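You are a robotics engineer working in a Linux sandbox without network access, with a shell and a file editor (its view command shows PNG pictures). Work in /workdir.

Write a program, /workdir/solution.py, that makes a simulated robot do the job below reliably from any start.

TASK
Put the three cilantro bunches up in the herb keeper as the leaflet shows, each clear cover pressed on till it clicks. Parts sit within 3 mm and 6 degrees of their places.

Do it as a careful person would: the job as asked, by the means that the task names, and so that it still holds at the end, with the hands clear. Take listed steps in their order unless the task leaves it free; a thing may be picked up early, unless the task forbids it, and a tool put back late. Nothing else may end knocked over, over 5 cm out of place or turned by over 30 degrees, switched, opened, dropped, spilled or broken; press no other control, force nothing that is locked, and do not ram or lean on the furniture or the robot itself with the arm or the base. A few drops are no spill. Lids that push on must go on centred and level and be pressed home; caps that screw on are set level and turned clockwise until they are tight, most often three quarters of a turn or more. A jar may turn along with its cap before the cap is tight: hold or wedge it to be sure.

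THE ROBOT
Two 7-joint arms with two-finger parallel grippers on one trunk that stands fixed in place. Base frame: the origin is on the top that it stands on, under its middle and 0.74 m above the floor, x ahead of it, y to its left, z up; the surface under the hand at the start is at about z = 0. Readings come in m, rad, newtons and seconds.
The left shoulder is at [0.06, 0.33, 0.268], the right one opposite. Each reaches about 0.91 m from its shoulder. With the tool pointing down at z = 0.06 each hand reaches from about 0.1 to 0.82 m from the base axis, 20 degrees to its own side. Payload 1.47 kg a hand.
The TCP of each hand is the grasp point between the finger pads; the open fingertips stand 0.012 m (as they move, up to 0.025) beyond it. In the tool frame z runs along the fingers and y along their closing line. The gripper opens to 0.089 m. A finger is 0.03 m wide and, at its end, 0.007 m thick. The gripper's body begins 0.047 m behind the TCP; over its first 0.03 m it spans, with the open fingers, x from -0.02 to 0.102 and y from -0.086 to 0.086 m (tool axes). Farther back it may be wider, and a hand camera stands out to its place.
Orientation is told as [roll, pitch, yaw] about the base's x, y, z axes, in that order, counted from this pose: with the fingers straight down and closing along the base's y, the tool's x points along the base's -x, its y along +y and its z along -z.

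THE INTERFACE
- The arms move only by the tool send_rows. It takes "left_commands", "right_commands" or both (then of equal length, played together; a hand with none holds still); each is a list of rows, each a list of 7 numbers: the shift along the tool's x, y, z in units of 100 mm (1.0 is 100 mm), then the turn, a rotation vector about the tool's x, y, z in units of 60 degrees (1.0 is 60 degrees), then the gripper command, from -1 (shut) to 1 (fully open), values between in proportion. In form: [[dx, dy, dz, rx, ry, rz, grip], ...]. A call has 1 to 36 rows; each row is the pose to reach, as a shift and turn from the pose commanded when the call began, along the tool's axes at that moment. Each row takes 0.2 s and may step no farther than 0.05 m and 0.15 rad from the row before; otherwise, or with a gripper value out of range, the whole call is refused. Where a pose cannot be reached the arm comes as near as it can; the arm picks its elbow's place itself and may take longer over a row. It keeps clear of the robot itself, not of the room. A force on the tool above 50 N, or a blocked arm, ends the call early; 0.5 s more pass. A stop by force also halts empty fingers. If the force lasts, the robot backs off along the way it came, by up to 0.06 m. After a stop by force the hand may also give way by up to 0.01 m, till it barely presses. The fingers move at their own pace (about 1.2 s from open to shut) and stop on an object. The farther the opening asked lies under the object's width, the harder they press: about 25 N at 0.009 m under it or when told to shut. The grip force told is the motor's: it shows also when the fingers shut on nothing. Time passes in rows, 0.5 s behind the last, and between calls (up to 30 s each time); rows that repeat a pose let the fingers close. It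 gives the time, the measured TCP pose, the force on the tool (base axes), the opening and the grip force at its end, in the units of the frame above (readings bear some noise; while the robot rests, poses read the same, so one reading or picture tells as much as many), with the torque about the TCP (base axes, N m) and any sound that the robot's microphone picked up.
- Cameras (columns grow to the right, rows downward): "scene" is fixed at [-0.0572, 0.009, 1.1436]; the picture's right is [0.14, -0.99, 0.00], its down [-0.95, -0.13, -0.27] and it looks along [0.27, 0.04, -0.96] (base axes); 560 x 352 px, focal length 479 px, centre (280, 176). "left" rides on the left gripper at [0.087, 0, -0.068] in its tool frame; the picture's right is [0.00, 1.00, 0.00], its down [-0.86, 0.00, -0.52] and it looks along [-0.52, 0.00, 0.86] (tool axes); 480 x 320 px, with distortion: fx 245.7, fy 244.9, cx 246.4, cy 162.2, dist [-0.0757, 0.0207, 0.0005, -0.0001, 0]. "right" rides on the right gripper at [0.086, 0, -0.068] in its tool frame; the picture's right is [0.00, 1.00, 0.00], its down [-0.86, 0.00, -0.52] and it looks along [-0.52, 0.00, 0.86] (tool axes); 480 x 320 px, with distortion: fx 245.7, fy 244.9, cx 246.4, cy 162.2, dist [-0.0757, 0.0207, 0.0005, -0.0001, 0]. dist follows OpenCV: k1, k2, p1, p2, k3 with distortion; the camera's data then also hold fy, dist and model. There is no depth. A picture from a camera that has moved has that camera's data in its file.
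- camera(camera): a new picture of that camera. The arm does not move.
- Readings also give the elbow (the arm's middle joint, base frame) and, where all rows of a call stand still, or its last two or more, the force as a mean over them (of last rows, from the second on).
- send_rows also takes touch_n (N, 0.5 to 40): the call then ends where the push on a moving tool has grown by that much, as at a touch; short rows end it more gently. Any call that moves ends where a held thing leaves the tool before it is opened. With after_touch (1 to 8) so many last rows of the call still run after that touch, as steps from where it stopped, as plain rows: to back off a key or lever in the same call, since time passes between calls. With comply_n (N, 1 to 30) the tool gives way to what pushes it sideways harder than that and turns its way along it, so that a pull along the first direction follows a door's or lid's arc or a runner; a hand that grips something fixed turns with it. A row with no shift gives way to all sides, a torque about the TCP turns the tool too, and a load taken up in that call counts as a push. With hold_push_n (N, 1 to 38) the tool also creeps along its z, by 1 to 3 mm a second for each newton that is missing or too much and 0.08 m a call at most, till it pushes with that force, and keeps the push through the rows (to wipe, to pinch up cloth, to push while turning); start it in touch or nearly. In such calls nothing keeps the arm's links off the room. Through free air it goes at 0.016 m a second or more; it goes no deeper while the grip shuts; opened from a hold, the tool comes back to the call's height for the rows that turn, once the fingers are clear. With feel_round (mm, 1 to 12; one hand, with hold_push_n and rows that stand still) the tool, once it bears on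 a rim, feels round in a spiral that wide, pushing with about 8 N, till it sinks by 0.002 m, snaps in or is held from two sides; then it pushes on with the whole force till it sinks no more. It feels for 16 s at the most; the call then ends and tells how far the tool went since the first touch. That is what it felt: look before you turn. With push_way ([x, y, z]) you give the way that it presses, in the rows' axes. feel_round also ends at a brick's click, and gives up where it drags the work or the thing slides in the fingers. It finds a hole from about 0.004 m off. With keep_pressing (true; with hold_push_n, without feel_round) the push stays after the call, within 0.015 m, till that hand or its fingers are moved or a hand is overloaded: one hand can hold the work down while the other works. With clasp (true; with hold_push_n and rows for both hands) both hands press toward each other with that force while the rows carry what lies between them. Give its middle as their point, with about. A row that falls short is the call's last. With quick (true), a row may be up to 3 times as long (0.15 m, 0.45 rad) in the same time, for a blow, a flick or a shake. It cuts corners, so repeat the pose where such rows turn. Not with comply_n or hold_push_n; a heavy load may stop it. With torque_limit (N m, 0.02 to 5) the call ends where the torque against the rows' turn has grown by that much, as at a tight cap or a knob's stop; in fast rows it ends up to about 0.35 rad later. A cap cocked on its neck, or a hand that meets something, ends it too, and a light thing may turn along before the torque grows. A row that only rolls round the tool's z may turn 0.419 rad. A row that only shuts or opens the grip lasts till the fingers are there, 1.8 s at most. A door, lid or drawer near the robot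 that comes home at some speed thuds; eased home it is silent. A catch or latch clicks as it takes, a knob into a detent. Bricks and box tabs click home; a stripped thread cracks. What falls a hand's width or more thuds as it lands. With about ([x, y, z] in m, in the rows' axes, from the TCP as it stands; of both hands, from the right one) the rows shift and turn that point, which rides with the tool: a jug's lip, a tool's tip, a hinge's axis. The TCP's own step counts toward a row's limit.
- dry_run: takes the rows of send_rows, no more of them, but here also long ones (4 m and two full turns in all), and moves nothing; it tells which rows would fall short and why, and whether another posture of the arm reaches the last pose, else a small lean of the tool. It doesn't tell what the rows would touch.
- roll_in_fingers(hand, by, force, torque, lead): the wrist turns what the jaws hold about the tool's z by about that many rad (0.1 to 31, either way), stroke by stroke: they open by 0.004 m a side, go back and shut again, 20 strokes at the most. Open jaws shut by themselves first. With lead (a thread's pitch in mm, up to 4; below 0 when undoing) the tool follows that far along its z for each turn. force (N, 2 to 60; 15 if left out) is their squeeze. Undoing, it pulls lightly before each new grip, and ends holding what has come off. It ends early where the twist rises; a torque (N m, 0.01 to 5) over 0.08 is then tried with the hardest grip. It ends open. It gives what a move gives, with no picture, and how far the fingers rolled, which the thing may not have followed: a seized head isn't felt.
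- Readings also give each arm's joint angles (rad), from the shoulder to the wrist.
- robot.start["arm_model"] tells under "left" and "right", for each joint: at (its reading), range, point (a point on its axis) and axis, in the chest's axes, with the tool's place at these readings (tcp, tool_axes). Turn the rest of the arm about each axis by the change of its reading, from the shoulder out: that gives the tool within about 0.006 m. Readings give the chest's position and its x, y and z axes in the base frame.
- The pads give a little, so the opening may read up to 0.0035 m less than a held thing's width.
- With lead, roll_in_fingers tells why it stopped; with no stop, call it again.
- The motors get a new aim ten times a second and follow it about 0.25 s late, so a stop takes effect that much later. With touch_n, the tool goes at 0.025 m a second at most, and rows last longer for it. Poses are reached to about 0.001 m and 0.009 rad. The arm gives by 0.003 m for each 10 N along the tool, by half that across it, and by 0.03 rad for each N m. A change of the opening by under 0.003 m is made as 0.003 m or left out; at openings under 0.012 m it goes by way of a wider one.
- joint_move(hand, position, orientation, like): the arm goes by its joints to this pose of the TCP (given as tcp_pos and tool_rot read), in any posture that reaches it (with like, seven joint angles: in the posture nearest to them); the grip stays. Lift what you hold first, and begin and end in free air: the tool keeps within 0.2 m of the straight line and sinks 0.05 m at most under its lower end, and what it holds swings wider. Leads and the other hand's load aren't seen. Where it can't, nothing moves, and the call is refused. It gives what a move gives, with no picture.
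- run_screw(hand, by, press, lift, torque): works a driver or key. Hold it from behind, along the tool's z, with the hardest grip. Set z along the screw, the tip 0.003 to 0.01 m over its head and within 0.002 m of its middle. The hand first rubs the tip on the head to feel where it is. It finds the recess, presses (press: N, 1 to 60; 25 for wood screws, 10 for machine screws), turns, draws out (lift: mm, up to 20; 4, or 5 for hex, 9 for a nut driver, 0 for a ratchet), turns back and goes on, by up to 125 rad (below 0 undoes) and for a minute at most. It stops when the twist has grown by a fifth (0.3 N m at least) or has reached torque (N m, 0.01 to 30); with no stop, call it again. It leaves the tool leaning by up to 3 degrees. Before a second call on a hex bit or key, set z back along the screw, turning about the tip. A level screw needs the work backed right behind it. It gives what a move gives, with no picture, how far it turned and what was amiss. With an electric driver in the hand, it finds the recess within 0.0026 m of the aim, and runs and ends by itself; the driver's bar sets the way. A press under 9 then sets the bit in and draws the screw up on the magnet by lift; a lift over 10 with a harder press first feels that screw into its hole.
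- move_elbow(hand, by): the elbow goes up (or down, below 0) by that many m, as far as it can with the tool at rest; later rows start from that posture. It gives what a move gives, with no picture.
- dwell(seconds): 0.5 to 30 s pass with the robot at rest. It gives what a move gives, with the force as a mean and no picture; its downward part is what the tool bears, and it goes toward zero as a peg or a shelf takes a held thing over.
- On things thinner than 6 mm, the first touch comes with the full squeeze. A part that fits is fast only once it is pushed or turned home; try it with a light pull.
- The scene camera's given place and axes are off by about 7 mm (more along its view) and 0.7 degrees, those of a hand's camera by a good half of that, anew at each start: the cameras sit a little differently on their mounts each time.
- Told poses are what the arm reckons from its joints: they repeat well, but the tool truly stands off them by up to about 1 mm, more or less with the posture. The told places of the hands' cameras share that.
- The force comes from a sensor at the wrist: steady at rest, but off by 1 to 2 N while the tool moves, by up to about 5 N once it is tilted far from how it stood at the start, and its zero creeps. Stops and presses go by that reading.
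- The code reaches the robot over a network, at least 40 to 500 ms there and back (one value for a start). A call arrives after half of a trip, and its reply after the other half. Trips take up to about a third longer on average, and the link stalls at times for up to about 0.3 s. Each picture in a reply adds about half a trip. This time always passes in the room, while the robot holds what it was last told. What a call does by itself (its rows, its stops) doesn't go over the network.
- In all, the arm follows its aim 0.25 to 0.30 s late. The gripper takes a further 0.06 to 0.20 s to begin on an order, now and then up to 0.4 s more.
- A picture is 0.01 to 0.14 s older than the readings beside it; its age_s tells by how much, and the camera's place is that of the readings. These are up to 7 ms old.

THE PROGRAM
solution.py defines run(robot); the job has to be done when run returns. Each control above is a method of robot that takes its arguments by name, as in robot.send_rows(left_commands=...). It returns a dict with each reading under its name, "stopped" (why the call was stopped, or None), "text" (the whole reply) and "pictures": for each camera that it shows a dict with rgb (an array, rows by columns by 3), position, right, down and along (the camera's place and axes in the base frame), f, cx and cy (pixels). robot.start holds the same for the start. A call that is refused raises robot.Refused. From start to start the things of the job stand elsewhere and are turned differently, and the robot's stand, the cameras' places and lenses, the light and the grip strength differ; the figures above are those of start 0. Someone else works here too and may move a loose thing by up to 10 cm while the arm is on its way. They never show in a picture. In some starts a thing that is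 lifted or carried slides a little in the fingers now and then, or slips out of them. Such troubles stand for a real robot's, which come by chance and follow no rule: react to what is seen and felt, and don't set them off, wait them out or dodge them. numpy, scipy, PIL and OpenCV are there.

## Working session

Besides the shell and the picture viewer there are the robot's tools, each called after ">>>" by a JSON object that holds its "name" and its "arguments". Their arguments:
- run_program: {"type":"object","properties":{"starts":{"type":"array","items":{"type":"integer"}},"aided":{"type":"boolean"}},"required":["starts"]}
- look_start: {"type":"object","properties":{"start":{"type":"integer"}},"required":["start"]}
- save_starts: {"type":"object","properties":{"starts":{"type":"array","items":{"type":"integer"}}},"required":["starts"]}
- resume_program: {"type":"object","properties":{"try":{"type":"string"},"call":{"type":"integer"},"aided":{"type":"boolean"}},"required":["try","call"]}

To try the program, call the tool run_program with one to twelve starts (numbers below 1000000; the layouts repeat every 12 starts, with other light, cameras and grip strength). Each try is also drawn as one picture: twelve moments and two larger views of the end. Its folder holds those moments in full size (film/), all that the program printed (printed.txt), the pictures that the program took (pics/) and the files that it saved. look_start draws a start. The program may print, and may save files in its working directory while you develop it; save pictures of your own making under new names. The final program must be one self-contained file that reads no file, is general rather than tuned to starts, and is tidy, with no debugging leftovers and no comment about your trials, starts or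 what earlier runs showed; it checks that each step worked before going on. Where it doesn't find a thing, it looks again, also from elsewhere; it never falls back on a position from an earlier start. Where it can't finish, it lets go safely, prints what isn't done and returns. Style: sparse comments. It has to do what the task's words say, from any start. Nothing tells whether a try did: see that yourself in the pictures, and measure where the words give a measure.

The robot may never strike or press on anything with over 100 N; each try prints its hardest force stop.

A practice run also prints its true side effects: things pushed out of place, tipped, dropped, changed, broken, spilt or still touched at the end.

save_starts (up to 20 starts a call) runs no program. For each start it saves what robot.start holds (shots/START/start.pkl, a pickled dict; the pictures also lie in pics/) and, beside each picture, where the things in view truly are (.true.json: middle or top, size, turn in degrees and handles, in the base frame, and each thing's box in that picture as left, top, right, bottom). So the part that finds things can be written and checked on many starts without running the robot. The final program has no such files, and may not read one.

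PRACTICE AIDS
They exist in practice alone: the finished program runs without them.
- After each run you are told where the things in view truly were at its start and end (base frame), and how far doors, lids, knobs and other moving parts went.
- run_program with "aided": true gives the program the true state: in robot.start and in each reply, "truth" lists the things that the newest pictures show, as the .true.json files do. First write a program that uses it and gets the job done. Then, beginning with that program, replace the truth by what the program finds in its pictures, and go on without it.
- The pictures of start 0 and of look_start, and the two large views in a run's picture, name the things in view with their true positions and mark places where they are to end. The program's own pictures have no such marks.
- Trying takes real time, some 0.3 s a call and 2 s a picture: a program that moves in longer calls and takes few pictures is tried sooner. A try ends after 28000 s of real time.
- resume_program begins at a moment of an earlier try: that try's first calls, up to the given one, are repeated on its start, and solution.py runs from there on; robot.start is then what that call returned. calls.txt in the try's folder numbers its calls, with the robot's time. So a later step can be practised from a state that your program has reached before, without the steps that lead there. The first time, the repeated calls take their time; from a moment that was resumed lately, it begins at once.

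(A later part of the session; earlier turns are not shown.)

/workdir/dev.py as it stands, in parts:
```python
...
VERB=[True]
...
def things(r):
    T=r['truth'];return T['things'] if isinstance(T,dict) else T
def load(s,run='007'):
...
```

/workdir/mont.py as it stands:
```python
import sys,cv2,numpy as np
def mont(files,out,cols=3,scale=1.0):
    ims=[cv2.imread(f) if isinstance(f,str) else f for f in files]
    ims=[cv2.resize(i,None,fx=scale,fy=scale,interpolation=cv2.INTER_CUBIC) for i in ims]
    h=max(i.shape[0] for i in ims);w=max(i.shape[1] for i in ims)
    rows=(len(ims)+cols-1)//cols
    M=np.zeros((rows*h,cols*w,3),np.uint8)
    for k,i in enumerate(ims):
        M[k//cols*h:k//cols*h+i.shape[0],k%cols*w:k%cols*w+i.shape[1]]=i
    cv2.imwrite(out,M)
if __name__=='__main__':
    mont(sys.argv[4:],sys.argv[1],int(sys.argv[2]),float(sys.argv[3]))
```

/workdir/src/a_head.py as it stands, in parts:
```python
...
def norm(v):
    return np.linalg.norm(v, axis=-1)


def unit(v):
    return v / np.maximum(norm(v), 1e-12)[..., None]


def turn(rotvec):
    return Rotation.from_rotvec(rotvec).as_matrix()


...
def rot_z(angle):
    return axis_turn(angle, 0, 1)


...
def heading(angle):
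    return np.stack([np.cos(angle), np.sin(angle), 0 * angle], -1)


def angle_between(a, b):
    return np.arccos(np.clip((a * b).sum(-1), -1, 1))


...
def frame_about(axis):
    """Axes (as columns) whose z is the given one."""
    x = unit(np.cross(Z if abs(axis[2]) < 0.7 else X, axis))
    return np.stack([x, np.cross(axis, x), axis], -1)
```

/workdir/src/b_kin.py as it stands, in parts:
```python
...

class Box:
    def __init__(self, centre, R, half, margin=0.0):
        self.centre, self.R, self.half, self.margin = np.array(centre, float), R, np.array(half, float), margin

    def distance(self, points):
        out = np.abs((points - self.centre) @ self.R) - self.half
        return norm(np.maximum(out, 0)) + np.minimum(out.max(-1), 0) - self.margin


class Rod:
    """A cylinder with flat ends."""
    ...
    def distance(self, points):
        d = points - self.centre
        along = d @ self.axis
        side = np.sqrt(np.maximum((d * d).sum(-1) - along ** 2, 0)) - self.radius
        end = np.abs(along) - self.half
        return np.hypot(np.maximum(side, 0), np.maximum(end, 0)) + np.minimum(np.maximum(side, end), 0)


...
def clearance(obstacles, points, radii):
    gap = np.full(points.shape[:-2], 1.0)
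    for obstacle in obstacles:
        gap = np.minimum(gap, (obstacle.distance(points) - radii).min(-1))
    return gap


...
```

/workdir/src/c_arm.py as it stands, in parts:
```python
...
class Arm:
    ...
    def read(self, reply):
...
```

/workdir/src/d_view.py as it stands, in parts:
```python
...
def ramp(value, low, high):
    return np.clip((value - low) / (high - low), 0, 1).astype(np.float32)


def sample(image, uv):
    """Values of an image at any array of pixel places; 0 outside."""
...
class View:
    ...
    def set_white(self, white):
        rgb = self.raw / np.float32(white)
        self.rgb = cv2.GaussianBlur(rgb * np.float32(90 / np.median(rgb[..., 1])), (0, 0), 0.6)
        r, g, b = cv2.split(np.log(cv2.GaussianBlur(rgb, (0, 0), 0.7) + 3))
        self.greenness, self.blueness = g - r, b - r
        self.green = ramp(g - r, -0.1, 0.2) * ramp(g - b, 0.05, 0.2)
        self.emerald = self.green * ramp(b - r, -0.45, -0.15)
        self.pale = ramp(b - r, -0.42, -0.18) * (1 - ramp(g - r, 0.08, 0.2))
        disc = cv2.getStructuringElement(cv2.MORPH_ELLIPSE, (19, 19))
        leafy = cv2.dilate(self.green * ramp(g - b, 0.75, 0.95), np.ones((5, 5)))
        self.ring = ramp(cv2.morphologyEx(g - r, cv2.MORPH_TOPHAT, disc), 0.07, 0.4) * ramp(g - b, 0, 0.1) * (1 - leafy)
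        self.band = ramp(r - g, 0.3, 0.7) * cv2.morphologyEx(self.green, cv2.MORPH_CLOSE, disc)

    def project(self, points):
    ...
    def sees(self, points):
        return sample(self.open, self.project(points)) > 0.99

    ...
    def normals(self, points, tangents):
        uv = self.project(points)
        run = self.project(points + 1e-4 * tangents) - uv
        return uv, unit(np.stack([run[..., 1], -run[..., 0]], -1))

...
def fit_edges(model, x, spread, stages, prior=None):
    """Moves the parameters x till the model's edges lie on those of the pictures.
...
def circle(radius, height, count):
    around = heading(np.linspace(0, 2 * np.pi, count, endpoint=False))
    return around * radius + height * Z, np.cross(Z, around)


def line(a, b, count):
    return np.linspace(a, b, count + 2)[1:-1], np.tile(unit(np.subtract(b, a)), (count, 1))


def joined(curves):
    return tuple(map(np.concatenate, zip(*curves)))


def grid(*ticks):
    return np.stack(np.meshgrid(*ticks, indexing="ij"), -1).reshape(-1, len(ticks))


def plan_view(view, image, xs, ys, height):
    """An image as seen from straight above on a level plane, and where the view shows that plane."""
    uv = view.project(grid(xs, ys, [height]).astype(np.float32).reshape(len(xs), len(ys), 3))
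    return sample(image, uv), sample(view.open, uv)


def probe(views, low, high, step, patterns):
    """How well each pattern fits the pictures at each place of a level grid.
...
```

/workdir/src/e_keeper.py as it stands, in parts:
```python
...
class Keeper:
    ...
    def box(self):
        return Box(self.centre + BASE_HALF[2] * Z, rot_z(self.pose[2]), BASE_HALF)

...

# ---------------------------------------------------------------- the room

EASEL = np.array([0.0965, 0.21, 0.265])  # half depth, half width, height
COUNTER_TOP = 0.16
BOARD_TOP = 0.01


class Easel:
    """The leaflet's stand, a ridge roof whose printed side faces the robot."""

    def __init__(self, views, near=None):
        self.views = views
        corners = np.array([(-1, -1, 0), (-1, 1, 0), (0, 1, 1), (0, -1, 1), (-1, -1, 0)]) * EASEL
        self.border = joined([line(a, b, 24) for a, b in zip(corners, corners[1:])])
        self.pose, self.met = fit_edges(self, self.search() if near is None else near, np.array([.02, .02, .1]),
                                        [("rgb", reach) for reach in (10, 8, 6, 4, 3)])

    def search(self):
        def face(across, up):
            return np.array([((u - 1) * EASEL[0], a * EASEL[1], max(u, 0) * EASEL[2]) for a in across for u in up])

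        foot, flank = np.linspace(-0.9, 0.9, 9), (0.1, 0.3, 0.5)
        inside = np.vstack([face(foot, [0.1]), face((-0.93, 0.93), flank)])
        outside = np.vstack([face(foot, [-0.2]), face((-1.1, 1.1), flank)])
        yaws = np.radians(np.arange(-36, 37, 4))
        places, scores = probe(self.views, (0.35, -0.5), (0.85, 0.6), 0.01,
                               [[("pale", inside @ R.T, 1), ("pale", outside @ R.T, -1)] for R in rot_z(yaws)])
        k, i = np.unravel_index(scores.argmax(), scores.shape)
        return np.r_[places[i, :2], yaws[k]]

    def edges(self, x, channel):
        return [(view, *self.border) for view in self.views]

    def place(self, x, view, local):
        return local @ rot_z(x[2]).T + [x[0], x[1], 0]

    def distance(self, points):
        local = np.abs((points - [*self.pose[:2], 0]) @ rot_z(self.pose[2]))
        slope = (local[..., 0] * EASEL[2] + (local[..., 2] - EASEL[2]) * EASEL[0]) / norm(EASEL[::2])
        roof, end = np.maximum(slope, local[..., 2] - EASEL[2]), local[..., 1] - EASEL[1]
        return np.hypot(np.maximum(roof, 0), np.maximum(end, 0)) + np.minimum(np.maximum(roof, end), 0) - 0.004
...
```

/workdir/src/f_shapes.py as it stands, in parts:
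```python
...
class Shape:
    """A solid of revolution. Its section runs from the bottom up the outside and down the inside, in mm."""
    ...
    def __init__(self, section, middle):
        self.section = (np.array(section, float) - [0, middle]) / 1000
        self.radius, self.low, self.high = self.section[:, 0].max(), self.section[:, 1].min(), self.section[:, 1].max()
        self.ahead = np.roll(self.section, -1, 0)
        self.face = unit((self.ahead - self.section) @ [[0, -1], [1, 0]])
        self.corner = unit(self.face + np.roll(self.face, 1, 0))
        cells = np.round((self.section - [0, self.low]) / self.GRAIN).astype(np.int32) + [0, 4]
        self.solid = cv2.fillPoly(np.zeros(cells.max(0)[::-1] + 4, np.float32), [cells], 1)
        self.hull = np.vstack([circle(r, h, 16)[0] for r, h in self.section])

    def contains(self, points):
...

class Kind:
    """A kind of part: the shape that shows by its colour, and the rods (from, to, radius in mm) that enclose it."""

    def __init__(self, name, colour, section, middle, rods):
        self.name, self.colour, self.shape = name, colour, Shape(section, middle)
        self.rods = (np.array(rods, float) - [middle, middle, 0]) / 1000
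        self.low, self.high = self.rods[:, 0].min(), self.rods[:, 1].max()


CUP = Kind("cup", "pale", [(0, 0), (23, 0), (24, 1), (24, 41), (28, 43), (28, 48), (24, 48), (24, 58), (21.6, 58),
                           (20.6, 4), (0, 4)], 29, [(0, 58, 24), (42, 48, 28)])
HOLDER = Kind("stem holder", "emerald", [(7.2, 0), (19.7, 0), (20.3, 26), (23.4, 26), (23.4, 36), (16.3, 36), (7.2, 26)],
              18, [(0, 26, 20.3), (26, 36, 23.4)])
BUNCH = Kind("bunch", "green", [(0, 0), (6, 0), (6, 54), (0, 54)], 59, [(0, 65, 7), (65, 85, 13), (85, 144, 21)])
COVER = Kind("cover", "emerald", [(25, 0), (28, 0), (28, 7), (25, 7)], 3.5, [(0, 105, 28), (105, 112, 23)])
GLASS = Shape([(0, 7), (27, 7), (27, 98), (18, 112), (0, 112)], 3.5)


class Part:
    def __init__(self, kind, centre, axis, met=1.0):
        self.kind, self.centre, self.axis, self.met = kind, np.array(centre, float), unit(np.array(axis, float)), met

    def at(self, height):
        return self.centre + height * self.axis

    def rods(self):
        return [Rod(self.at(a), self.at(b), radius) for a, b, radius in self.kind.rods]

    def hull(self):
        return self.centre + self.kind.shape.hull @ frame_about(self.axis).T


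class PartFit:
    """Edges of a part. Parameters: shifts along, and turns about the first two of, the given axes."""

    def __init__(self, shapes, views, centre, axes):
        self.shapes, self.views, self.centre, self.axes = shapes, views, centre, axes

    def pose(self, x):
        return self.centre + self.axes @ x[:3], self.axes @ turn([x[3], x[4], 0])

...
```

View /workdir/v/a.png

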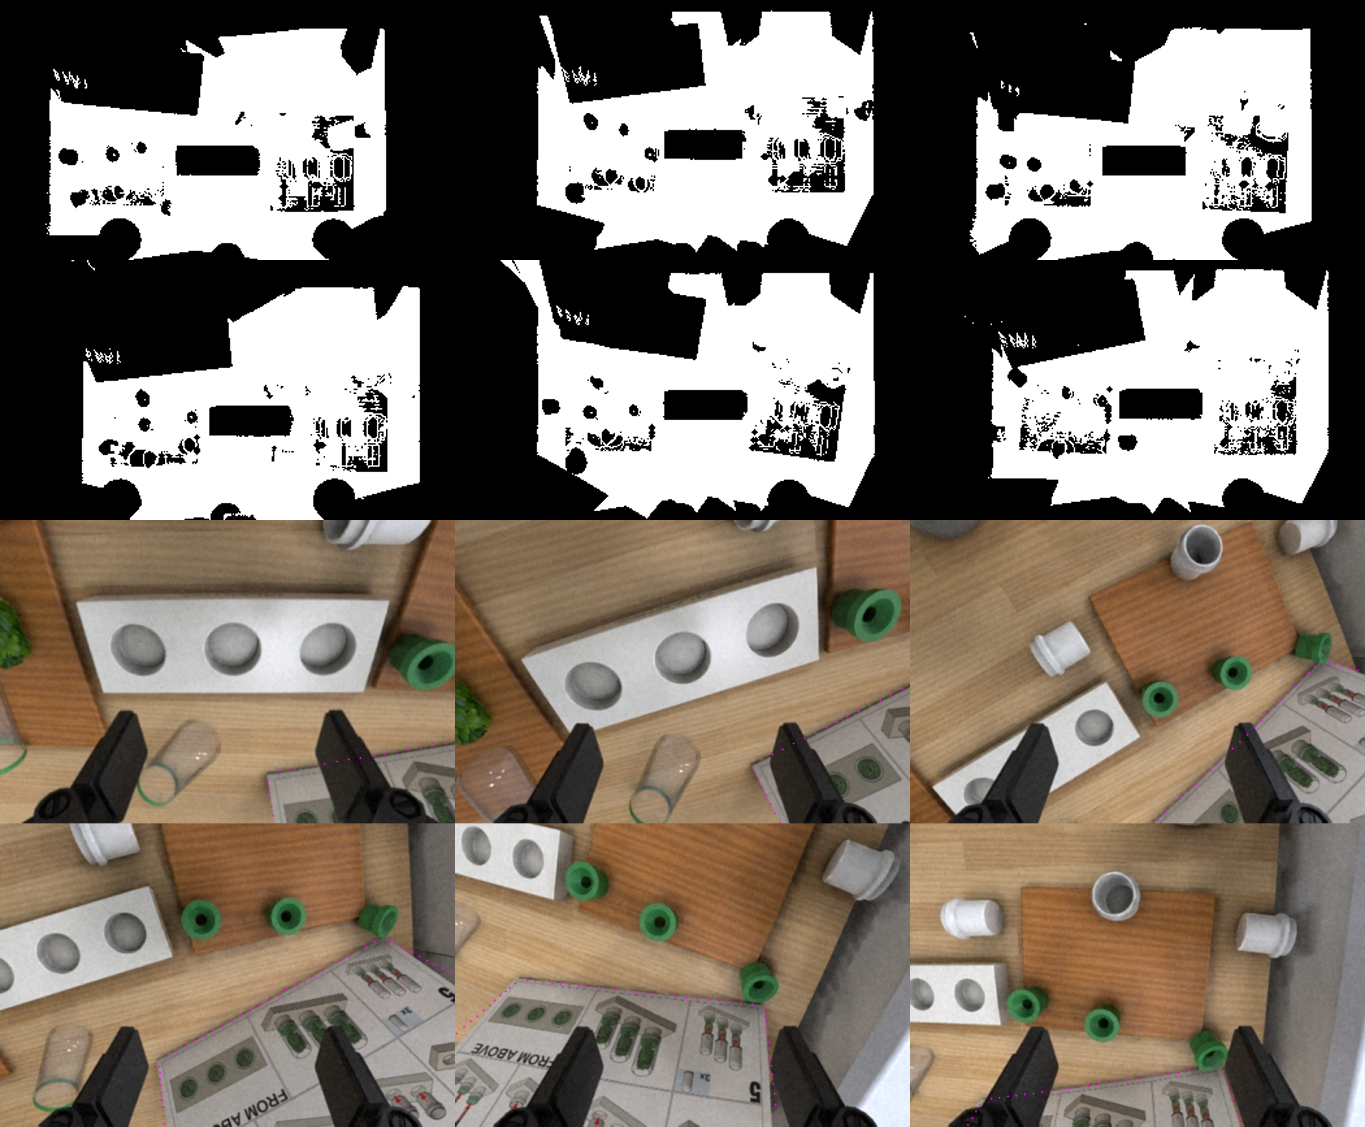

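```bash
cd /workdir && python3 - <<'EOF'
s=open('src/e_keeper.py').read()
a=s.index('# ---------------------------------------------------------------- the room')
s=s[:a]+'''# ---------------------------------------------------------------- the room

EASEL = np.array([0.098, 0.21, 0.265])  # half depth, half width, height
BOARDS = np.array([[0.105, 0.135, 0.01], [0.15, 0.13, 0.01]])
COUNTER_TOP = 0.16


class Sheet:
    """A flat quadrangle of known shape that stands on the table, found by a colour; its pose is x, y, yaw."""

    def __init__(self, views, corners, channel):
        self.views = views
        self.border = joined([line(a, b, 24) for a, b in zip(corners, np.roll(corners, -1, 0))])
        rim = self.border[0][::3][self.border[0][::3, 2] < 0.15]
        outward = 0.016 * unit(rim - corners.mean(0))
        inside, outside = rim - outward, np.maximum(rim + outward, [-1, -1, 0])
        yaws = np.radians(np.arange(-36, 37, 4))
        places, scores = probe(views, (0.15, -0.55), (0.8, 0.55), 0.01,
                               [[(channel, inside @ R.T, 1), (channel, outside @ R.T, -1)] for R in rot_z(yaws)])
        k, i = np.unravel_index(scores.argmax(), scores.shape)
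        self.pose, self.met = fit_edges(self, np.r_[places[i, :2], yaws[k]], np.array([.02, .02, .1]),
                                        [("rgb", reach) for reach in (10, 8, 6, 4, 3)])

    def edges(self, x, channel):
        return [(view, *self.border) for view in self.views]

    def place(self, x, view, local):
        return local @ rot_z(x[2]).T + [x[0], x[1], 0]


class Easel(Sheet):
    """The leaflet's stand: a ridge roof whose printed side faces the robot."""

    def __init__(self, views, margin):
        super().__init__(views, np.array([(-1, -1, 0), (-1, 1, 0), (0, 1, 1), (0, -1, 1)]) * EASEL, "pale")
        self.margin = margin

    def distance(self, points):
        local = np.abs((points - [*self.pose[:2], 0]) @ rot_z(self.pose[2]))
        slope = (local[..., 0] * EASEL[2] + (local[..., 2] - EASEL[2]) * EASEL[0]) / norm(EASEL[::2])
        return corner_distance(np.maximum(slope, local[..., 2] - EASEL[2]), local[..., 1] - EASEL[1]) - self.margin


def find_board(views, half):
    board = Sheet(views, np.array([(-1, -1, 1), (-1, 1, 1), (1, 1, 1), (1, -1, 1)]) * half, "ruddy")
    log("board", board.pose, board.met)
    return Box([*board.pose[:2], 0], rot_z(board.pose[2]), half + [0.002, 0.002, 0])


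def table_edge(views, outward):
    """The y at which the table's wood ends on one side."""
    xs, ys = np.arange(0.05, 0.7, 0.02), outward * np.arange(0.38, 0.75, 0.003)
    rise = 0
    for view in views:
        pale, shown = plan_view(view, view.pale, xs, ys, 0)
        rise += ((pale[:, 4:] - pale[:, :-4]) * shown[:, 4:] * shown[:, :-4]).sum(0)
    return ys[rise.argmax() + 2]


'''
open('src/e_keeper.py','w').write(s)
s=open('src/b_kin.py').read()
s=s.replace('''        end = np.abs(along) - self.half
        return np.hypot(np.maximum(side, 0), np.maximum(end, 0)) + np.minimum(np.maximum(side, end), 0)
''','''        return corner_distance(side, np.abs(along) - self.half)
''').replace('''class Box:''','''def corner_distance(a, b):
    """Signed distance from a body, given those from two of its faces that meet at a right angle."""
    return np.hypot(np.maximum(a, 0), np.maximum(b, 0)) + np.minimum(np.maximum(a, b), 0)


class Box:''')
open('src/b_kin.py','w').write(s)
s=open('src/d_view.py').read()
s=s.replace("        disc = cv2.getStructuringElement","        self.ruddy = ramp(r - g, 0.2, 0.5)\n        disc = cv2.getStructuringElement")
open('src/d_view.py','w').write(s)

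s=open('src/f_shapes.py').read()
a=s.index('class Kind:')
s=s[:a]+'''class Kind:
    """A kind of part: the shape that shows by its colour, and the rods (from, to, radius in mm) that enclose it."""

    def __init__(self, name, colour, edge, section, middle, rods):
        self.name, self.colour, self.edge, self.shape = name, colour, edge, Shape(section, middle)
        self.rods = (np.array(rods, float) - [middle, middle, 0]) / 1000
        self.low, self.high = self.rods[:, 0].min(), self.rods[:, 1].max()


CUP = Kind("cup", "pale", "rgb", [(0, 0), (23, 0), (24, 1), (24, 41), (28, 43), (28, 48), (24, 48), (24, 58),
                                  (21.6, 58), (20.6, 4), (0, 4)], 29, [(0, 58, 24), (42, 48, 28)])
HOLDER = Kind("stem holder", "emerald", "rgb", [(7.2, 0), (19.7, 0), (20.3, 26), (23.4, 26), (23.4, 36), (16.3, 36),
                                                (7.2, 26)], 18, [(0, 26, 20.3), (26, 36, 23.4)])
BUNCH = Kind("bunch", "green", "greenness", [(0, 0), (6, 0), (6, 55), (0, 55)], 59,
             [(0, 65, 6.5), (65, 85, 12), (85, 144, 21)])
COVER = Kind("cover", "ring", "greenness", [(27, 0), (28, 0), (28, 7), (27, 7)], 3.5, [(0, 106, 28), (106, 112, 24)])
KINDS = (CUP, HOLDER, BUNCH, COVER)
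GLASS = Shape([(0, 7), (27.5, 7), (27.5, 103), (20, 112), (0, 112)], 3.5)


class Part:
    """A part with its pose, how well that fitted the pictures, and those pictures."""

    def __init__(self, kind, centre, axis, met=1.0, views=()):
        self.kind, self.centre, self.axis, self.met, self.views = kind, centre, unit(axis), met, list(views)

    def at(self, height):
        return self.centre + height * self.axis

    def rods(self):
        return [Rod(self.at(a), self.at(b), radius) for a, b, radius in self.kind.rods]

    def skin(self):
        """Points on the enclosing rods."""
        local = [circle(r, h, 12)[0] for a, b, r in self.kind.rods for h in np.linspace(a, b, int((b - a) / 0.02) + 2)]
        return self.centre + np.vstack(local) @ frame_about(self.axis).T


class PartFit:
    """Edges of a part. Parameters: shifts along, and turns about the first two of, the given axes."""

    def __init__(self, shape, views, centre, axes):
        self.shape, self.views, self.centre, self.axes = shape, views, centre, axes

    def pose(self, x):
        return self.centre + self.axes @ x[:3], self.axes @ turn([x[3], x[4], 0])

    def edges(self, x, channel):
        centre, R = self.pose(x)
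        return [(view, *self.shape.edges((view.eye - centre) @ R, channel != "rgb")) for view in self.views]

    def place(self, x, view, local):
        centre, R = self.pose(x)
        return local @ R.T + centre


def fit_part(guess, views, reaches=(5, 4, 3), axes=None, spread=(.01, .01, .01, .3, .3)):
    kind = guess.kind
    model = PartFit(kind.shape, views, guess.centre, frame_about(guess.axis) if axes is None else axes)
    stages = [(kind.colour, reach) for reach in reaches] + [(kind.edge, reach) for reach in (2, 1.5, 1.5)]
    x, met = fit_edges(model, np.zeros(5), np.array(spread), stages)
    centre, R = model.pose(x)
    return Part(kind, centre, R[:, 2], met, views)


def directions(tilts, step):
    return np.vstack([heading(np.linspace(0, 2 * np.pi, max(1, round(360 * np.sin(t) / step)), endpoint=False))
                      * np.sin(t) + np.cos(t) * Z for t in np.radians(tilts)])


def contrast(shape, centre, axis, views, maps, shifts, inset, outset, cap=1.0):
    """By how much a map is higher just inside a shape's outline than outside, for each shift of the shape."""
    R, total, count = frame_about(axis), 0, 0
    for view, colour in zip(views, maps):
        points, tangents = shape.edges((view.eye - centre) @ R, True, 0.007)
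        uv, normal = view.normals(points @ R.T + centre, tangents @ R.T)
        normal *= view.focal[0] / norm(view.eye - centre)
        uv = uv + (view.project(centre + shifts) - view.project(centre))[:, None]
        shown = sample(view.open, uv)
        step = sample(colour, uv - inset * normal) - sample(colour, uv + outset * normal)
        total += (np.clip(step / cap, -1, 1) * shown).sum(1)
        count += 0.8 * shown.sum(1) + 0.2 * len(points)
    return total / np.maximum(count, 1)


def outline_guesses(kind, views, spot, axes, shifts):
    """For each axis the place near a spot that suits the kind's colour best; the best guess first."""
    maps = [cv2.GaussianBlur(getattr(view, kind.colour), (0, 0), 1) for view in views]
    guesses = []
    for axis in axes:
        score = contrast(kind.shape, spot, axis, views, maps, shifts, 0.001 if kind is COVER else 0.0025, 0.0035)
        guesses.append(Part(kind, spot + shifts[score.argmax()], axis, score.max()))
    return sorted(guesses, key=lambda part: -part.met)


def rest_patterns(kind):
    """Ways in which a part may rest, as (height of its centre, axes to try, pattern for probe)."""
    if kind is COVER:
        poses = [(z, a) for z in (0.028, 0.036) for a in directions([90], 15)[:12]] + [(0.004, Z), (0.012, Z)]
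        return [(z, [a], [("ring", circle(0.028, 0, 24)[0] @ frame_about(a).T + z * Z, 1)]) for z, a in poses]
    if kind is BUNCH:
        stems = np.linspace(-0.05, -0.01, 8)[:, None]
        return [(z, [a], [("green", stems * a + z * Z, 0.5), ("band", np.array([z * Z]), 0.5)]
                 + [("green", stems * a + side * np.cross(a, Z) + z * Z, -0.25) for side in (0.016, -0.016)])
                for z in (0.016, 0.028) for a in directions([90], 10)]
    core, around = circle(0.012, 0, 8)[0], circle(0.05, 0, 16)[0]
    return [(z, directions([0, 22, 88, 180], 20), [(kind.colour, core + z * Z, 1), (kind.colour, around + z * Z, -0.7)])
            for z in (0.024, 0.036)]


def glass_side(cover, views):
    """The cover with its axis toward where the glass tints the wood, and how clear that was."""
    maps = [cv2.blur(view.blueness, (3, 3)) for view in views]
    tint = [contrast(GLASS, cover.centre, way * cover.axis, views, maps, np.zeros((1, 3)), 0.007, 0.004, 0.1)[0]
            for way in (1, -1)]
    way = np.sign(cover.axis[2]) if abs(cover.axis[2]) > 0.7 else np.sign(tint[0] - tint[1])
    return Part(COVER, cover.centre, way * cover.axis, cover.met, views), tint


def best_views(views, point, count=5):
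    return sorted((view for view in views if view.sees(point)), key=lambda view: norm(view.eye - point))[:count]


def find_parts(kind, views, low, high, solids, wanted):
    """Loose parts of a kind between two corners of the table, outside the given solids."""
    rests = rest_patterns(kind)
    places, scores = probe(views, low, high, 0.004, [pattern for _, _, pattern in rests])
    spots, score = places + np.array([z for z, _, _ in rests])[scores.argmax(0), None] * Z, scores.max(0)
    score[clearance(solids, spots[:, None], 0.0) < 0.012] = 0
    parts = []
    for _ in range(wanted + 6):
        i = score.argmax()
        if len(parts) == wanted or score[i] < 0.08:
            break
        seen = best_views(views, spots[i])
        if len(seen) > 1:
            ticks = np.arange(-3, 4) * 0.003
            guesses = outline_guesses(kind, seen, spots[i], rests[scores[:, i].argmax()][1], grid(ticks, ticks, ticks[1:-1]))
            part = max((fit_part(guess, seen) for guess in guesses[:3]), key=lambda part: part.met)
            tint = 0
            if kind is COVER:
                part, tint = glass_side(part, seen)
            fresh = all(norm(part.centre - other.centre) > 0.02 for other in parts)
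            log("spot", kind.name, spots[i], score[i], len(seen), guesses[0].met, part.met, np.array(tint), fresh)
            if part.met > 0.42 and fresh and 0 < part.centre[2] < 0.07:
                parts.append(part)
                score[clearance(part.rods(), spots[:, None], 0.0) < (0.002 if kind is COVER else 0.015)] = 0
        score[norm(spots - spots[i]) < 0.02] = 0
    return parts


'''
s=s.replace("        self.hull = np.vstack([circle(r, h, 16)[0] for r, h in self.section])\n","")
open('src/f_shapes.py','w').write(s)
EOF
cat > t.py <<'EOF'
exec(open('dev.py').read())
for s in map(int,sys.argv[1:]):
    VERB[0]=False
    S,K,L=load(s);VERB[0]=True;V=[x['view'] for x in S if x['tag'] in('cal','survey')];T=[t for x in S[:8]+S[8:] for t in things(x['r'])]
    E=Easel(V,0);[find_board(V,h) for h in BOARDS]
    print({(t['name'],*t['centre'],t['yaw']) for t in T if 'board' in t['name']})
    for kind,n in zip(KINDS,('keeper cup','stem holder','cilantro bunch','clear cover')):
        c='left' if kind in(CUP,HOLDER) else 'right';W=[x['view'] for x in S if x['tag'] in('cal','survey') and x['cam']==c]
        t0=time.time();VERB[0]=False;LL=[]
        def log(*a): LL.append(a)
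        P=find_parts(kind,W,(.1,K.pose[1]-(.15 if c=='left' else .5)),(.65,K.pose[1]+(.53 if c=='left' else .15)),[E,K.box()],4)
        o=[]
        for p in P:
            m=p.at((kind.low+kind.high)/2);t=min((t for t in T if t['name']==n),key=lambda t:norm(m-t['centre']))
            o.append(f"{np.round((m-t['centre'])*1000).astype(int).tolist()} {np.degrees(angle_between(p.axis,Z)):.0f}/{t['tilt']}")
        print(s,kind.name,round(time.time()-t0,1),*o);print('    ',*[f"{a[3]:.2f},{a[5]:.2f},{a[6]:.2f}{np.round(a[7],2) if kind is COVER else ''}" for a in LL])
EOF
python3 t.py 0 1 2 > o1.txt & python3 t.py 5 7 8 > o2.txt; wait; cat o1.txt o2.txt
```

```text
board [0.241, -0.2581, 0.0409] 0.2938
board [0.2949, -0.2617, 0.0052] 0.4405
{('herb board', 0.295, -0.264, 0.011, -90.0), ('cup board', 0.265, 0.326, 0.005, -90.0)}
0 cup 4.9 [2, 0, -2] 0/0 [2, 0, -1] 20/20 [1, 0, -2] 1/0
     0.91,0.62,0.73 0.82,0.65,0.60 0.82,0.58,0.76 0.69,0.29,0.39 0.65,0.35,0.33 0.64,0.27,0.42 0.62,0.23,0.34
0 stem holder 6.3 [2, 0, -1] 0/0 [1, 1, -3] 21/20 [2, 0, -2] 1/0
     0.93,0.64,0.73 0.91,0.66,0.79 0.91,0.62,0.82 0.47,0.31,0.32 0.42,0.19,0.32 0.34,0.20,0.32 0.32,0.23,0.36 0.31,0.27,0.34 0.30,0.12,0.30 0.28,0.25,0.34
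0 bunch 0.5 [3, 1, -2] 90/90 [2, 1, -1] 90/90 [1, 1, -1] 91/90 [-86, 1, 0] 89/90
     0.78,0.61,0.71 0.78,0.65,0.72 0.72,0.62,0.72 0.38,0.64,0.78
0 cover 0.8 [1, 1, 0] 90/90 [0, 1, -1] 89/90 [1, 1, -1] 88/90 [-189, -44, 13] 82/90
     0.61,0.41,0.63[-0.09  0.43] 0.51,0.35,0.64[-0.04  0.69] 0.44,0.28,0.64[0.74 0.05] 0.33,0.14,0.53[-0.06 -0.08]
{('cup board', 0.315, 0.213, 0.005, -93.0), ('herb board', 0.353, -0.373, 0.011, -90.0)}
1 cup 5.1 [0, -1, 1] 0/0 [0, -1, 1] 0/0 [0, 1, 4] 177/0
     0.88,0.61,0.78 0.82,0.54,0.79 0.82,0.64,0.55 0.65,0.20,0.40 0.63,0.21,0.35 0.58,0.17,0.35 0.57,0.15,0.36
1 stem holder 4.7 [0, 0, 0] 0/0 [0, -1, 0] 0/0 [1, -1, -1] 1/0
     0.95,0.59,0.89 0.91,0.67,0.83 0.91,0.62,0.85 0.32,0.27,0.37 0.28,0.15,0.28 0.24,0.16,0.33 0.20,0.12,0.24 0.20,0.20,0.28
1 bunch 0.4 [2, 1, 2] 89/90 [2, 1, 0] 90/90 [3, 1, 0] 90/90 [-87, 1, 1] 89/90
     0.86,0.67,0.75 0.81,0.66,0.83 0.73,0.63,0.78 0.37,0.49,0.78
1 cover 1.3 [-2, 1, 3] 89/90 [1, 0, 0] 91/90 [1, 1, 0] 88/89
     0.68,0.48,0.67[ 0.19 -0.25] 0.61,0.50,0.62[0.13 0.57] 0.50,0.35,0.64[0.61 0.05] 0.38,0.10,0.17[ 0.05 -0.04] 0.34,0.33,0.52[ 0.01 -0.43] 0.31,0.10,0.20[0.02 0.18] 0.28,0.15,0.28[-0.33  0.25] 0.26,0.11,0.26[-0.  0.] 0.25,0.06,0.10[0.19 0.17] 0.24,0.08,0.11[-0.12  0.09]
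{('herb board', 0.295, -0.337, 0.011, -93.0), ('cup board', 0.265, 0.276, 0.005, -90.0)}
2 cup 6.2 [1, -1, 0] 1/0 [1, -1, -1] 0/0 [2, -1, -1] 83/85
     0.91,0.82,0.69 0.89,0.84,0.72 0.74,0.29,0.72 0.68,0.25,0.25 0.65,0.28,0.21 0.62,0.24,0.34 0.59,0.21,0.19 0.58,0.14,0.32 0.57,0.23,0.25
2 stem holder 2.2 [1, -1, -1] 1/0 [1, -1, -2] 1/0 [1, 0, -4] 23/22 [79, -483, 5] 87/0
     0.91,0.79,0.86 0.90,0.63,0.83 0.89,0.63,0.73 0.47,0.25,0.43
2 bunch 0.4 [1, 2, -4] 91/90 [4, 1, -4] 91/90 [2, 2, -1] 90/90 [-87, 6, -1] 89/90
     0.88,0.65,0.71 0.82,0.60,0.73 0.81,0.63,0.78 0.38,0.51,0.77
2 cover 1.2 [-1, 2, 1] 89/90 [2, 2, -4] 91/90 [0, 3, -1] 90/90 [-227, -38, 10] 87/90
     0.75,0.53,0.65[ 0.64 -0.18] 0.70,0.54,0.79[-0.16  0.73] 0.46,0.30,0.72[-0.07  0.75] 0.35,0.14,0.19[-0.21 -0.07] 0.33,0.14,0.19[ 0.27 -0.15] 0.31,0.10,0.22[-0.28 -0.03] 0.30,0.11,0.18[0.3  0.09] 0.29,0.11,0.66[ 0.62 -0.16] 0.28,0.13,0.47[ 0.1  -0.27]
board [0.3393, -0.37, 0.0014] 0.4341
board [0.2954, -0.365, -0.0028] 0.5377
{('cup board', 0.268, 0.228, 0.005, -87.0), ('herb board', 0.295, -0.364, 0.011, -90.0)}
5 cup 3.1 [-1, 0, 1] 1/0 [0, 0, -1] 0/0 [-1, 0, 0] 0/0
     0.90,0.84,0.74 0.86,0.69,0.78 0.83,0.72,0.77 0.60,0.18,0.31
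5 stem holder 2.6 [-1, -1, 0] 0/0 [0, -1, 0] 0/0 [0, -1, -1] 0/0 [-113, -258, 7] 90/0
     0.93,0.57,0.85 0.91,0.63,0.85 0.91,0.68,0.83 0.44,0.33,0.42
5 bunch 0.5 [2, -2, 0] 90/90 [3, -1, 1] 89/90 [2, -2, 1] 89/90 [-85, -2, -1] 91/90
     0.78,0.61,0.69 0.78,0.65,0.80 0.72,0.61,0.67 0.38,0.65,0.83
5 cover 0.9 [-1, -2, 1] 89/90 [0, -3, 0] 99/99 [-1, -1, 1] 84/84 [-184, 92, -18] 95/99
     0.78,0.49,0.57[-0.09  0.29] 0.53,0.18,0.69[-0.02  0.42] 0.48,0.33,0.52[-0.09  0.46] 0.40,0.16,0.27[0.01 0.23] 0.32,0.14,0.55[0.01 0.02]
{('cup board', 0.315, 0.226, 0.005, -90.0), ('herb board', 0.344, -0.363, 0.011, -98.0)}
7 cup 3.2 [-1, -1, 2] 0/0 [-1, -1, 2] 0/0
     0.89,0.88,0.73 0.84,0.53,0.71 0.65,0.29,0.31 0.62,0.25,0.39
7 stem holder 2.7 [-1, -1, 1] 1/0 [-1, -1, 1] 0/0 [0, 0, -1] 80/83 [-3, 24, 3] 96/83
     0.94,0.61,0.81 0.91,0.65,0.86 0.91,0.44,0.74 0.26,0.26,0.45
7 bunch 0.4 [-1, 0, -1] 90/90 [0, 0, -1] 91/90 [-1, -1, -1] 91/90 [-89, 12, 0] 89/90
     0.88,0.59,0.77 0.83,0.65,0.77 0.77,0.68,0.82 0.40,0.57,0.82
7 cover 1.3 [-1, 0, 0] 89/90 [2, 1, -1] 4/0 [-1, -1, 2] 2/0
     0.43,0.31,0.63[0.5  0.01] 0.31,0.24,0.53[0.57 0.06] 0.23,0.07,0.29[-0.04 -0.11] 0.23,0.10,0.23[ 0.04 -0.22] 0.22,0.08,0.41[-0.02 -0.06] 0.22,0.20,0.47[0.61 0.12] 0.22,0.07,0.14[-0.02 -0.31] 0.20,0.05,0.15[-0.01  0.12] 0.20,0.08,0.14[-0.05 -0.21] 0.19,0.09,0.35[0.19 0.13]
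{('herb board', 0.345, -0.364, 0.011, -90.0), ('cup board', 0.309, 0.222, 0.005, -93.0)}
8 cup 7.1 [0, -1, 0] 84/85 [0, -1, 1] 0/0 [0, 0, -1] 84/85
     0.89,0.46,0.66 0.83,0.90,0.82 0.69,0.21,0.39 0.66,0.28,0.41 0.66,0.27,0.41 0.61,0.42,0.73 0.59,0.22,0.41 0.57,0.23,0.38 0.56,0.29,0.39 0.55,0.17,0.35
8 stem holder 6.4 [1, 0, 1] 0/0 [1, 0, 0] 0/0 [2, 0, -1] 25/25 [182, -282, -2] 22/0
     0.95,0.60,0.79 0.91,0.60,0.79 0.91,0.58,0.80 0.29,0.25,0.80 0.26,0.14,0.32 0.22,0.14,0.31 0.21,0.09,0.40 0.18,0.18,0.39 0.18,0.22,0.40 0.17,0.21,0.44
8 bunch 0.4 [4, 0, -1] 90/90 [4, 0, -1] 90/90 [3, 0, 0] 90/90 [-85, 0, 1] 89/90
     0.84,0.66,0.75 0.83,0.64,0.77 0.75,0.70,0.73 0.40,0.61,0.74
8 cover 1.4 [2, 1, 1] 91/90 [2, -1, 1] 89/90
     0.53,0.45,0.73[0.69 0.03] 0.46,0.31,0.53[ 0.55 -0.02] 0.35,0.15,0.31[ 0.01 -0.  ] 0.31,0.11,0.24[-0.08 -0.11] 0.27,0.07,0.34[-0.16 -0.15] 0.27,0.13,0.28[0.08 0.07] 0.26,0.07,0.12[-0.02 -0.32] 0.26,0.08,0.12[-0.06  0.2 ] 0.26,0.09,0.26[-0.06  0.17] 0.26,0.07,0.12[-0.13 -0.07]
```

```bash
cd /workdir && python3 - <<'EOF'
s=open('src/f_shapes.py').read()
a=s.index('def find_parts')
s=s[:a]+'''def colour_match(part, views):
    """How well the pictures' colours bear a fitted part out."""
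    kind = part.kind
    maps = [getattr(view, kind.colour) for view in views]
    match = contrast(kind.shape, part.centre, part.axis, views, maps, np.zeros((1, 3)), kind.inset, 0.0035)[0]
    if kind is BUNCH:
        match = min(match, np.mean([sample(view.band, view.project(part.centre)) for view in views]))
    return match


def identify(kind, views, spot, axes):
    """The part that lies at a spot, if there is one."""
    ticks = np.arange(-3, 4) * 0.003
    guesses = outline_guesses(kind, views, spot, axes, grid(ticks, ticks, ticks[1:-1]))
    if guesses[0].met < 0.1:
        return None
    unlike = []
    for guess in guesses:
        if len(unlike) < 4 and all(guess.axis @ other.axis < 0.85 for other in unlike):
            unlike.append(guess)
    part = max((fit_part(guess, views) for guess in unlike), key=lambda part: part.met)
    match, tint = colour_match(part, views), 1.0
    if kind is COVER:
        part, tint = glass_side(part, views)
    log("identify", kind.name, part.centre, part.axis, len(views), guesses[0].met, "met", part.met, match, tint)
    return part if part.met > kind.least_met and match > 0.2 and tint > 0.12 else None


def find_parts(kind, views, low, high, solids, wanted):
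    """Loose parts of a kind between two corners of the table, outside the given solids."""
    rests = rest_patterns(kind)
    places, scores = probe(views, low, high, 0.004, [pattern for _, _, pattern in rests])
    spots, score = places + np.array([z for z, _, _ in rests])[scores.argmax(0), None] * Z, scores.max(0)
    score[clearance(solids, spots[:, None], 0.0) < 0.004] = 0
    parts = []
    for _ in range(wanted + 10):
        i = score.argmax()
        if len(parts) == wanted or score[i] < 0.12:
            break
        seen = best_views(views, spots[i])
        part = identify(kind, seen, spots[i], rests[scores[:, i].argmax()][1]) if len(seen) > 1 else None
        if part and 0 < part.centre[2] < 0.08 and clearance(solids, part.skin(), 0.0) > -0.012:
            parts.append(part)
            solids = solids + part.rods()
            score[clearance(part.rods(), spots[:, None], 0.0) < (0.002 if kind is COVER else 0.015)] = 0
        score[norm(spots - spots[i]) < 0.022] = 0
    return parts


'''
s=s.replace("return Part(COVER, cover.centre, way * cover.axis, cover.met, views), tint","return Part(COVER, cover.centre, way * cover.axis, cover.met, views), max(tint)")
s=s.replace("0.001 if kind is COVER else 0.0025","kind.inset")
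a=s.index('class Kind:');b=s.index('KINDS = ')
s=s[:a]+'''class Kind:
    """A kind of part. Sizes are given in mm from its lower end and kept in m from its centre.

    Its shape shows in the map named by colour, and finely in the one named by edge. Rods (from, to, radius) enclose
    it. Holds are (height, width) of the places to grip, the best first; seat is the z of its lower end when put up."""

    def __init__(self, name, colour, edge, centre, section, rods, holds, seat, inset=0.0025, least_met=0.52):
        self.name, self.colour, self.edge, self.inset, self.least_met = name, colour, edge, inset, least_met
        self.shape = Shape(section, centre)
        self.rods = (np.array(rods, float) - [centre, centre, 0]) / 1000
        self.holds = (np.array(holds, float) - [centre, 0]) / 1000
        self.low, self.high = self.rods[:, 0].min(), self.rods[:, 1].max()
        self.seat = (seat + centre) / 1000


CUP = Kind("cup", "pale", "rgb", 29,
           section=[(0, 0), (23, 0), (24, 1), (24, 41), (28, 43), (28, 48), (24, 48), (24, 58), (21.6, 58), (20.6, 4),
                    (0, 4)],
           rods=[(0, 58, 24), (42, 48, 28)], holds=[(45.5, 56), (20, 48), (10, 48)], seat=12)
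HOLDER = Kind("stem holder", "emerald", "rgb", 18,
              section=[(7.2, 0), (19.7, 0), (20.3, 26), (23.4, 26), (23.4, 36), (16.3, 36), (7.2, 26)],
              rods=[(0, 26, 20.3), (26, 36, 23.4)], holds=[(31, 47)], seat=44)
BUNCH = Kind("bunch", "green", "greenness", 59, section=[(0, 0), (6, 0), (6, 55), (0, 55)],
             rods=[(0, 68, 6), (68, 84, 11), (84, 144, 21)], holds=[(54, 12), (48, 12)], seat=16)
COVER = Kind("cover", "ring", "greenness", 3.5, section=[(27, 0), (28, 0), (28, 7), (27, 7)],
             rods=[(0, 106, 28), (106, 112, 24)], holds=[(72, 55), (88, 55), (56, 55), (40, 55)], seat=60,
             inset=0.001, least_met=0.42)
'''+s[b:]
open('src/f_shapes.py','w').write(s)

s=open('src/e_keeper.py').read()
s=s.replace("def __init__(self, views, corners, channel):","def __init__(self, views, corners, channel, y_range=(-0.55, 0.55)):")
s=s.replace("probe(views, (0.15, -0.55), (0.8, 0.55), 0.01,","probe(views, (0.15, y_range[0]), (0.8, y_range[1]), 0.01,")
s=s.replace('''def find_board(views, half):
    board = Sheet(views, np.array([(-1, -1, 1), (-1, 1, 1), (1, 1, 1), (1, -1, 1)]) * half, "ruddy")''','''def find_board(views, half, y_range):
    board = Sheet(views, np.array([(-1, -1, 1), (-1, 1, 1), (1, 1, 1), (1, -1, 1)]) * half, "ruddy", y_range)''')
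s=s.replace("BOARDS = np.array([[0.105, 0.135, 0.01], [0.15, 0.13, 0.01]])","CUP_BOARD, HERB_BOARD = np.array([[0.105, 0.135, 0.01], [0.15, 0.13, 0.01]])")
open('src/e_keeper.py','w').write(s)
t=open('t.py').read()
t=t.replace("[find_board(V,h) for h in BOARDS]","find_board(V,CUP_BOARD,(.1,.5));find_board(V,HERB_BOARD,(-.55,-.15))")
t=t.replace("    VERB[0]=False\n    S,K,L","    log=log0;VERB[0]=False\n    S,K,L").replace("for s in map","log0=log\nfor s in map")
t=t.replace("""f"{a[3]:.2f},{a[5]:.2f},{a[6]:.2f}{np.round(a[7],2) if kind is COVER else ''}\"""","""f"{a[7]:.2f},{a[8]:.2f}"+(f",{a[9]:.2f}" if kind is COVER else '')""")
t=t.replace("[E,K.box()],4)","sol,4);sol=sol+[r for p in P for r in p.rods()]").replace("    for kind,n in","    sol=[E,K.box()]\n    for kind,n in")
open('t.py','w').write(t)
EOF
python3 t.py 0 1 2 > o1.txt & python3 t.py 5 7 8 > o2.txt; wait; cat o1.txt o2.txt | cut -c1-170
```

```text
board [0.2666, 0.3276, -0.0016] 0.4224
board [0.2949, -0.2617, 0.0052] 0.4405
{('cup board', 0.265, 0.326, 0.005, -90.0), ('herb board', 0.295, -0.264, 0.011, -90.0)}
0 cup 8.8 [2, 0, -2] 0/0 [2, 1, 0] 22/20 [1, 0, -2] 1/0
     0.72,0.90 0.56,0.78 0.76,0.84 0.39,0.26 0.34,0.33 0.38,0.32 0.43,0.31 0.38,0.23 0.31,0.21 0.37,0.25
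0 stem holder 4.4 [2, 0, -1] 0/0 [1, 1, -3] 21/20 [2, 0, -2] 1/0 [1, 1, -3] 21/20
     0.73,0.67 0.79,0.80 0.82,0.78 0.32,0.31 0.30,0.14 0.78,0.80
0 bunch 0.7 [3, 1, -2] 90/90 [2, 1, -1] 90/90 [1, 1, -1] 91/90 [2, 1, -2] 91/90
     0.71,0.64 0.72,0.74 0.72,0.69 0.78,0.00 0.78,0.00 0.72,0.00 0.70,0.75
0 cover 1.1 [1, 1, 0] 90/90 [0, 1, -1] 89/90 [1, 1, -1] 88/90
     0.63,0.49,0.43 0.64,0.43,0.69 0.64,0.41,0.74 0.10,0.12,0.19 0.29,0.18,0.27
board [0.3141, 0.2126, -0.0439] 0.4536
board [0.3545, -0.372, 0.0037] 0.5472
{('herb board', 0.353, -0.373, 0.011, -90.0), ('cup board', 0.315, 0.213, 0.005, -93.0)}
1 cup 10.7 [0, -1, 1] 0/0 [0, -1, 1] 0/0 [0, 0, 1] 0/0
     0.78,0.92 0.79,0.85 0.81,0.96 0.40,0.28 0.33,0.27 0.40,0.28 0.28,0.23 0.36,0.21 0.35,0.24 0.35,0.23 0.30,0.23
1 stem holder 7.9 [0, 0, 0] 0/0 [0, -1, 0] 0/0 [1, 0, -1] 1/0
     0.89,0.81 0.83,0.77 0.85,0.75 0.31,0.27 0.28,0.20 0.33,0.43 0.34,0.18 0.29,0.17 0.24,0.15 0.28,0.11 0.27,0.09
1 bunch 1.0 [2, 1, 2] 89/90 [2, 1, 0] 90/90 [3, 1, 0] 90/90
     0.75,0.76 0.83,0.81 0.78,0.73 0.78,0.00 0.81,0.00 0.82,0.00 0.41,0.00 0.50,0.00 0.18,0.00 0.26,0.00 0.40,0.00 0.21,0.00 0.26,0.00 0.50,0.00
1 cover 1.3 [-2, 1, 3] 89/90 [1, 0, 0] 91/90 [1, 1, 0] 88/89 [1, 0, -1] 91/90
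     0.67,0.66,0.19 0.62,0.65,0.57 0.64,0.47,0.61 0.37,0.37,0.55 0.52,0.54,0.01 0.28,0.26,0.25 0.26,0.08,0.00 0.66,0.76,0.56
board [0.2654, 0.2763, 0.0074] 0.4539
board [0.2934, -0.3348, -0.0478] 0.4673
{('cup board', 0.265, 0.276, 0.005, -90.0), ('herb board', 0.295, -0.337, 0.011, -93.0)}
2 cup 10.6 [1, -1, 0] 1/0 [1, -1, -1] 0/0 [2, -1, -1] 83/85
     0.69,0.91 0.72,0.94 0.72,0.57 0.26,0.20 0.22,0.29 0.34,0.34 0.25,0.11 0.25,0.30 0.32,0.16 0.25,0.25 0.30,0.17 0.34,0.26
2 stem holder 8.7 [1, -1, -1] 1/0 [1, -1, -2] 1/0 [1, 0, -4] 23/22
     0.86,0.83 0.84,0.76 0.73,0.79 0.43,0.51 0.34,0.36 0.35,0.29 0.37,0.50 0.32,0.31 0.29,0.31 0.25,0.17 0.44,0.52 0.33,0.40 0.30,0.19 0.37,0.47
2 bunch 1.0 [1, 2, -4] 91/90 [4, 1, -4] 91/90 [2, 2, -1] 90/90
     0.71,0.59 0.73,0.63 0.78,0.73 0.77,0.00 0.78,0.00 0.22,0.00 0.23,0.00 0.29,0.00 0.26,0.00 0.25,0.00 0.13,0.00 0.30,0.00 0.23,0.00
2 cover 1.2 [-1, 2, 1] 89/90 [2, 2, -4] 91/90 [0, 3, -1] 90/90 [-1, 3, 1] 89/90
     0.65,0.68,0.64 0.79,0.81,0.73 0.72,0.43,0.75 0.19,0.17,-0.07 0.19,0.17,0.27 0.18,0.16,0.30 0.66,0.65,0.62
board [0.2643, 0.2243, 0.0785] 0.3577
board [0.2954, -0.365, -0.0028] 0.5377
{('herb board', 0.295, -0.364, 0.011, -90.0), ('cup board', 0.268, 0.228, 0.005, -87.0)}
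5 cup 7.1 [-1, 0, 1] 1/0 [0, 0, -1] 0/0 [-1, 0, 0] 0/0
     0.74,0.94 0.78,0.82 0.77,0.91 0.44,0.33 0.40,0.28 0.31,0.20 0.29,0.22 0.33,0.22
5 stem holder 12.0 [-1, -1, 0] 0/0 [0, -1, 0] 0/0 [0, -1, -1] 0/0
     0.85,0.71 0.84,0.83 0.83,0.77 0.42,0.48 0.37,0.41 0.39,0.34 0.30,0.34 0.35,0.52 0.25,0.13 0.35,0.37 0.25,0.22 0.38,0.35 0.33,0.38 0.25,0.30
5 bunch 1.1 [2, -2, 0] 90/90 [3, -1, 1] 89/90 [2, -2, 1] 89/90
     0.69,0.69 0.80,0.69 0.67,0.69 0.83,0.00 0.75,0.00 0.83,0.00 0.39,0.00 0.39,0.00 0.24,0.00 0.32,0.00 0.39,0.00 0.34,0.00 0.19,0.00 0.26,0.00
5 cover 1.0 [-1, -2, 1] 89/90 [0, -3, 0] 99/99 [-1, -1, 1] 84/84 [0, -3, 0] 99/99
     0.57,0.57,0.29 0.69,0.71,0.42 0.52,0.57,0.46 0.27,0.18,0.23 0.69,0.70,0.43
board [0.3144, 0.2264, -0.0005] 0.4449
board [0.3424, -0.3622, -0.1422] 0.5238
{('cup board', 0.315, 0.226, 0.005, -90.0), ('herb board', 0.344, -0.363, 0.011, -98.0)}
7 cup 9.4 [-1, -1, 2] 0/0 [-1, -1, 2] 0/0
     0.73,0.98 0.51,0.56 0.71,0.73 0.36,0.41 0.41,0.33 0.39,0.34 0.43,0.41 0.35,0.18 0.49,0.63 0.43,0.22
7 stem holder 7.2 [-1, -1, 1] 1/0 [-1, -1, 1] 0/0 [0, 0, -1] 80/83
     0.81,0.71 0.86,0.84 0.74,0.68 0.45,0.29 0.34,0.33 0.36,0.13 0.29,0.29 0.27,0.10 0.34,0.39
7 bunch 1.1 [-1, 0, -1] 90/90 [0, 0, -1] 91/90 [-1, -1, -1] 91/90
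     0.77,0.69 0.77,0.75 0.82,0.79 0.82,0.00 0.75,0.00 0.73,0.00 0.75,0.00 0.27,0.16 0.41,0.00 0.44,0.00 0.48,0.00 0.17,0.00 0.19,0.00 0.20,0.00
7 cover 0.9 [-1, 0, 0] 89/90 [2, 1, -1] 4/0 [-1, -1, 2] 2/0
     0.63,0.46,0.50 0.53,0.30,0.57 0.47,0.26,0.61 0.16,0.12,0.07
board [0.3097, 0.2209, -0.0587] 0.4752
board [0.3477, -0.363, -0.0006] 0.5345
{('cup board', 0.309, 0.222, 0.005, -93.0), ('herb board', 0.345, -0.364, 0.011, -90.0)}
8 cup 12.6 [0, -1, 1] 84/85 [0, -1, 1] 0/0 [0, 0, -1] 84/85
     0.66,0.88 0.82,0.95 0.40,0.29 0.73,0.47 0.37,0.29 0.43,0.24 0.38,0.15 0.35,0.20 0.36,0.24 0.35,0.23 0.38,0.22 0.42,0.23 0.28,0.17
8 stem holder 3.1 [1, 0, 1] 0/0 [1, 0, 0] 0/0 [2, 0, -1] 25/25 [2, 0, -1] 25/25
     0.79,0.72 0.79,0.72 0.80,0.83 0.80,0.83
8 bunch 1.0 [4, 0, -1] 90/90 [4, 0, -1] 90/90 [3, 0, 0] 90/90 [3, 0, -1] 90/90
     0.75,0.82 0.77,0.74 0.73,0.77 0.74,0.00 0.78,0.00 0.75,0.00 0.25,0.00 0.27,0.00 0.25,0.00 0.75,0.00 0.31,0.00 0.43,0.00 0.78,0.75
8 cover 0.8 [2, 1, 1] 91/90 [2, -1, 1] 89/90 [3, -1, 4] 3/0
     0.73,0.57,0.69 0.53,0.40,0.55 0.46,0.29,0.60
```

```bash
cd /workdir && cat > t2.py <<'EOF'
exec(open('dev.py').read())
VERB[0]=False
ims=[]
for s in (1,7):
    S,K,L=load(s);V=[x['view'] for x in S if x['tag'] in('cal','survey')];B=find_board(V,HERB_BOARD,(-.55,-.15))
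    c=B.centre+B.R@[-.1,0,.022];v=best_views([x['view'] for x in S if x['cam']=='right' and x['tag']=='survey'],c)[0]
    P=grid(np.arange(-.16,.04,.0004),np.arange(-.14,.14,.0004),[.022]).reshape(500,-1,3)
    im=np.uint8(np.clip(sample(v.rgb,v.project(P@B.R.T+B.centre))*1.6,0,255))[...,::-1].copy()
    for k in range(0,500,25): cv2.putText(im,str(round(-160+k*.4)),(0,k+4),0,.35,(255,255,255));im[k,30:60]=255
    for k in range(0,700,50): cv2.putText(im,str(round(-140+k*.4)),(k,12),0,.35,(255,255,255));im[15:40,k]=255
    ims.append(im)
mont(ims,'v/a.png',2)
EOF
python3 t2.py
```

```text
(no output)
```

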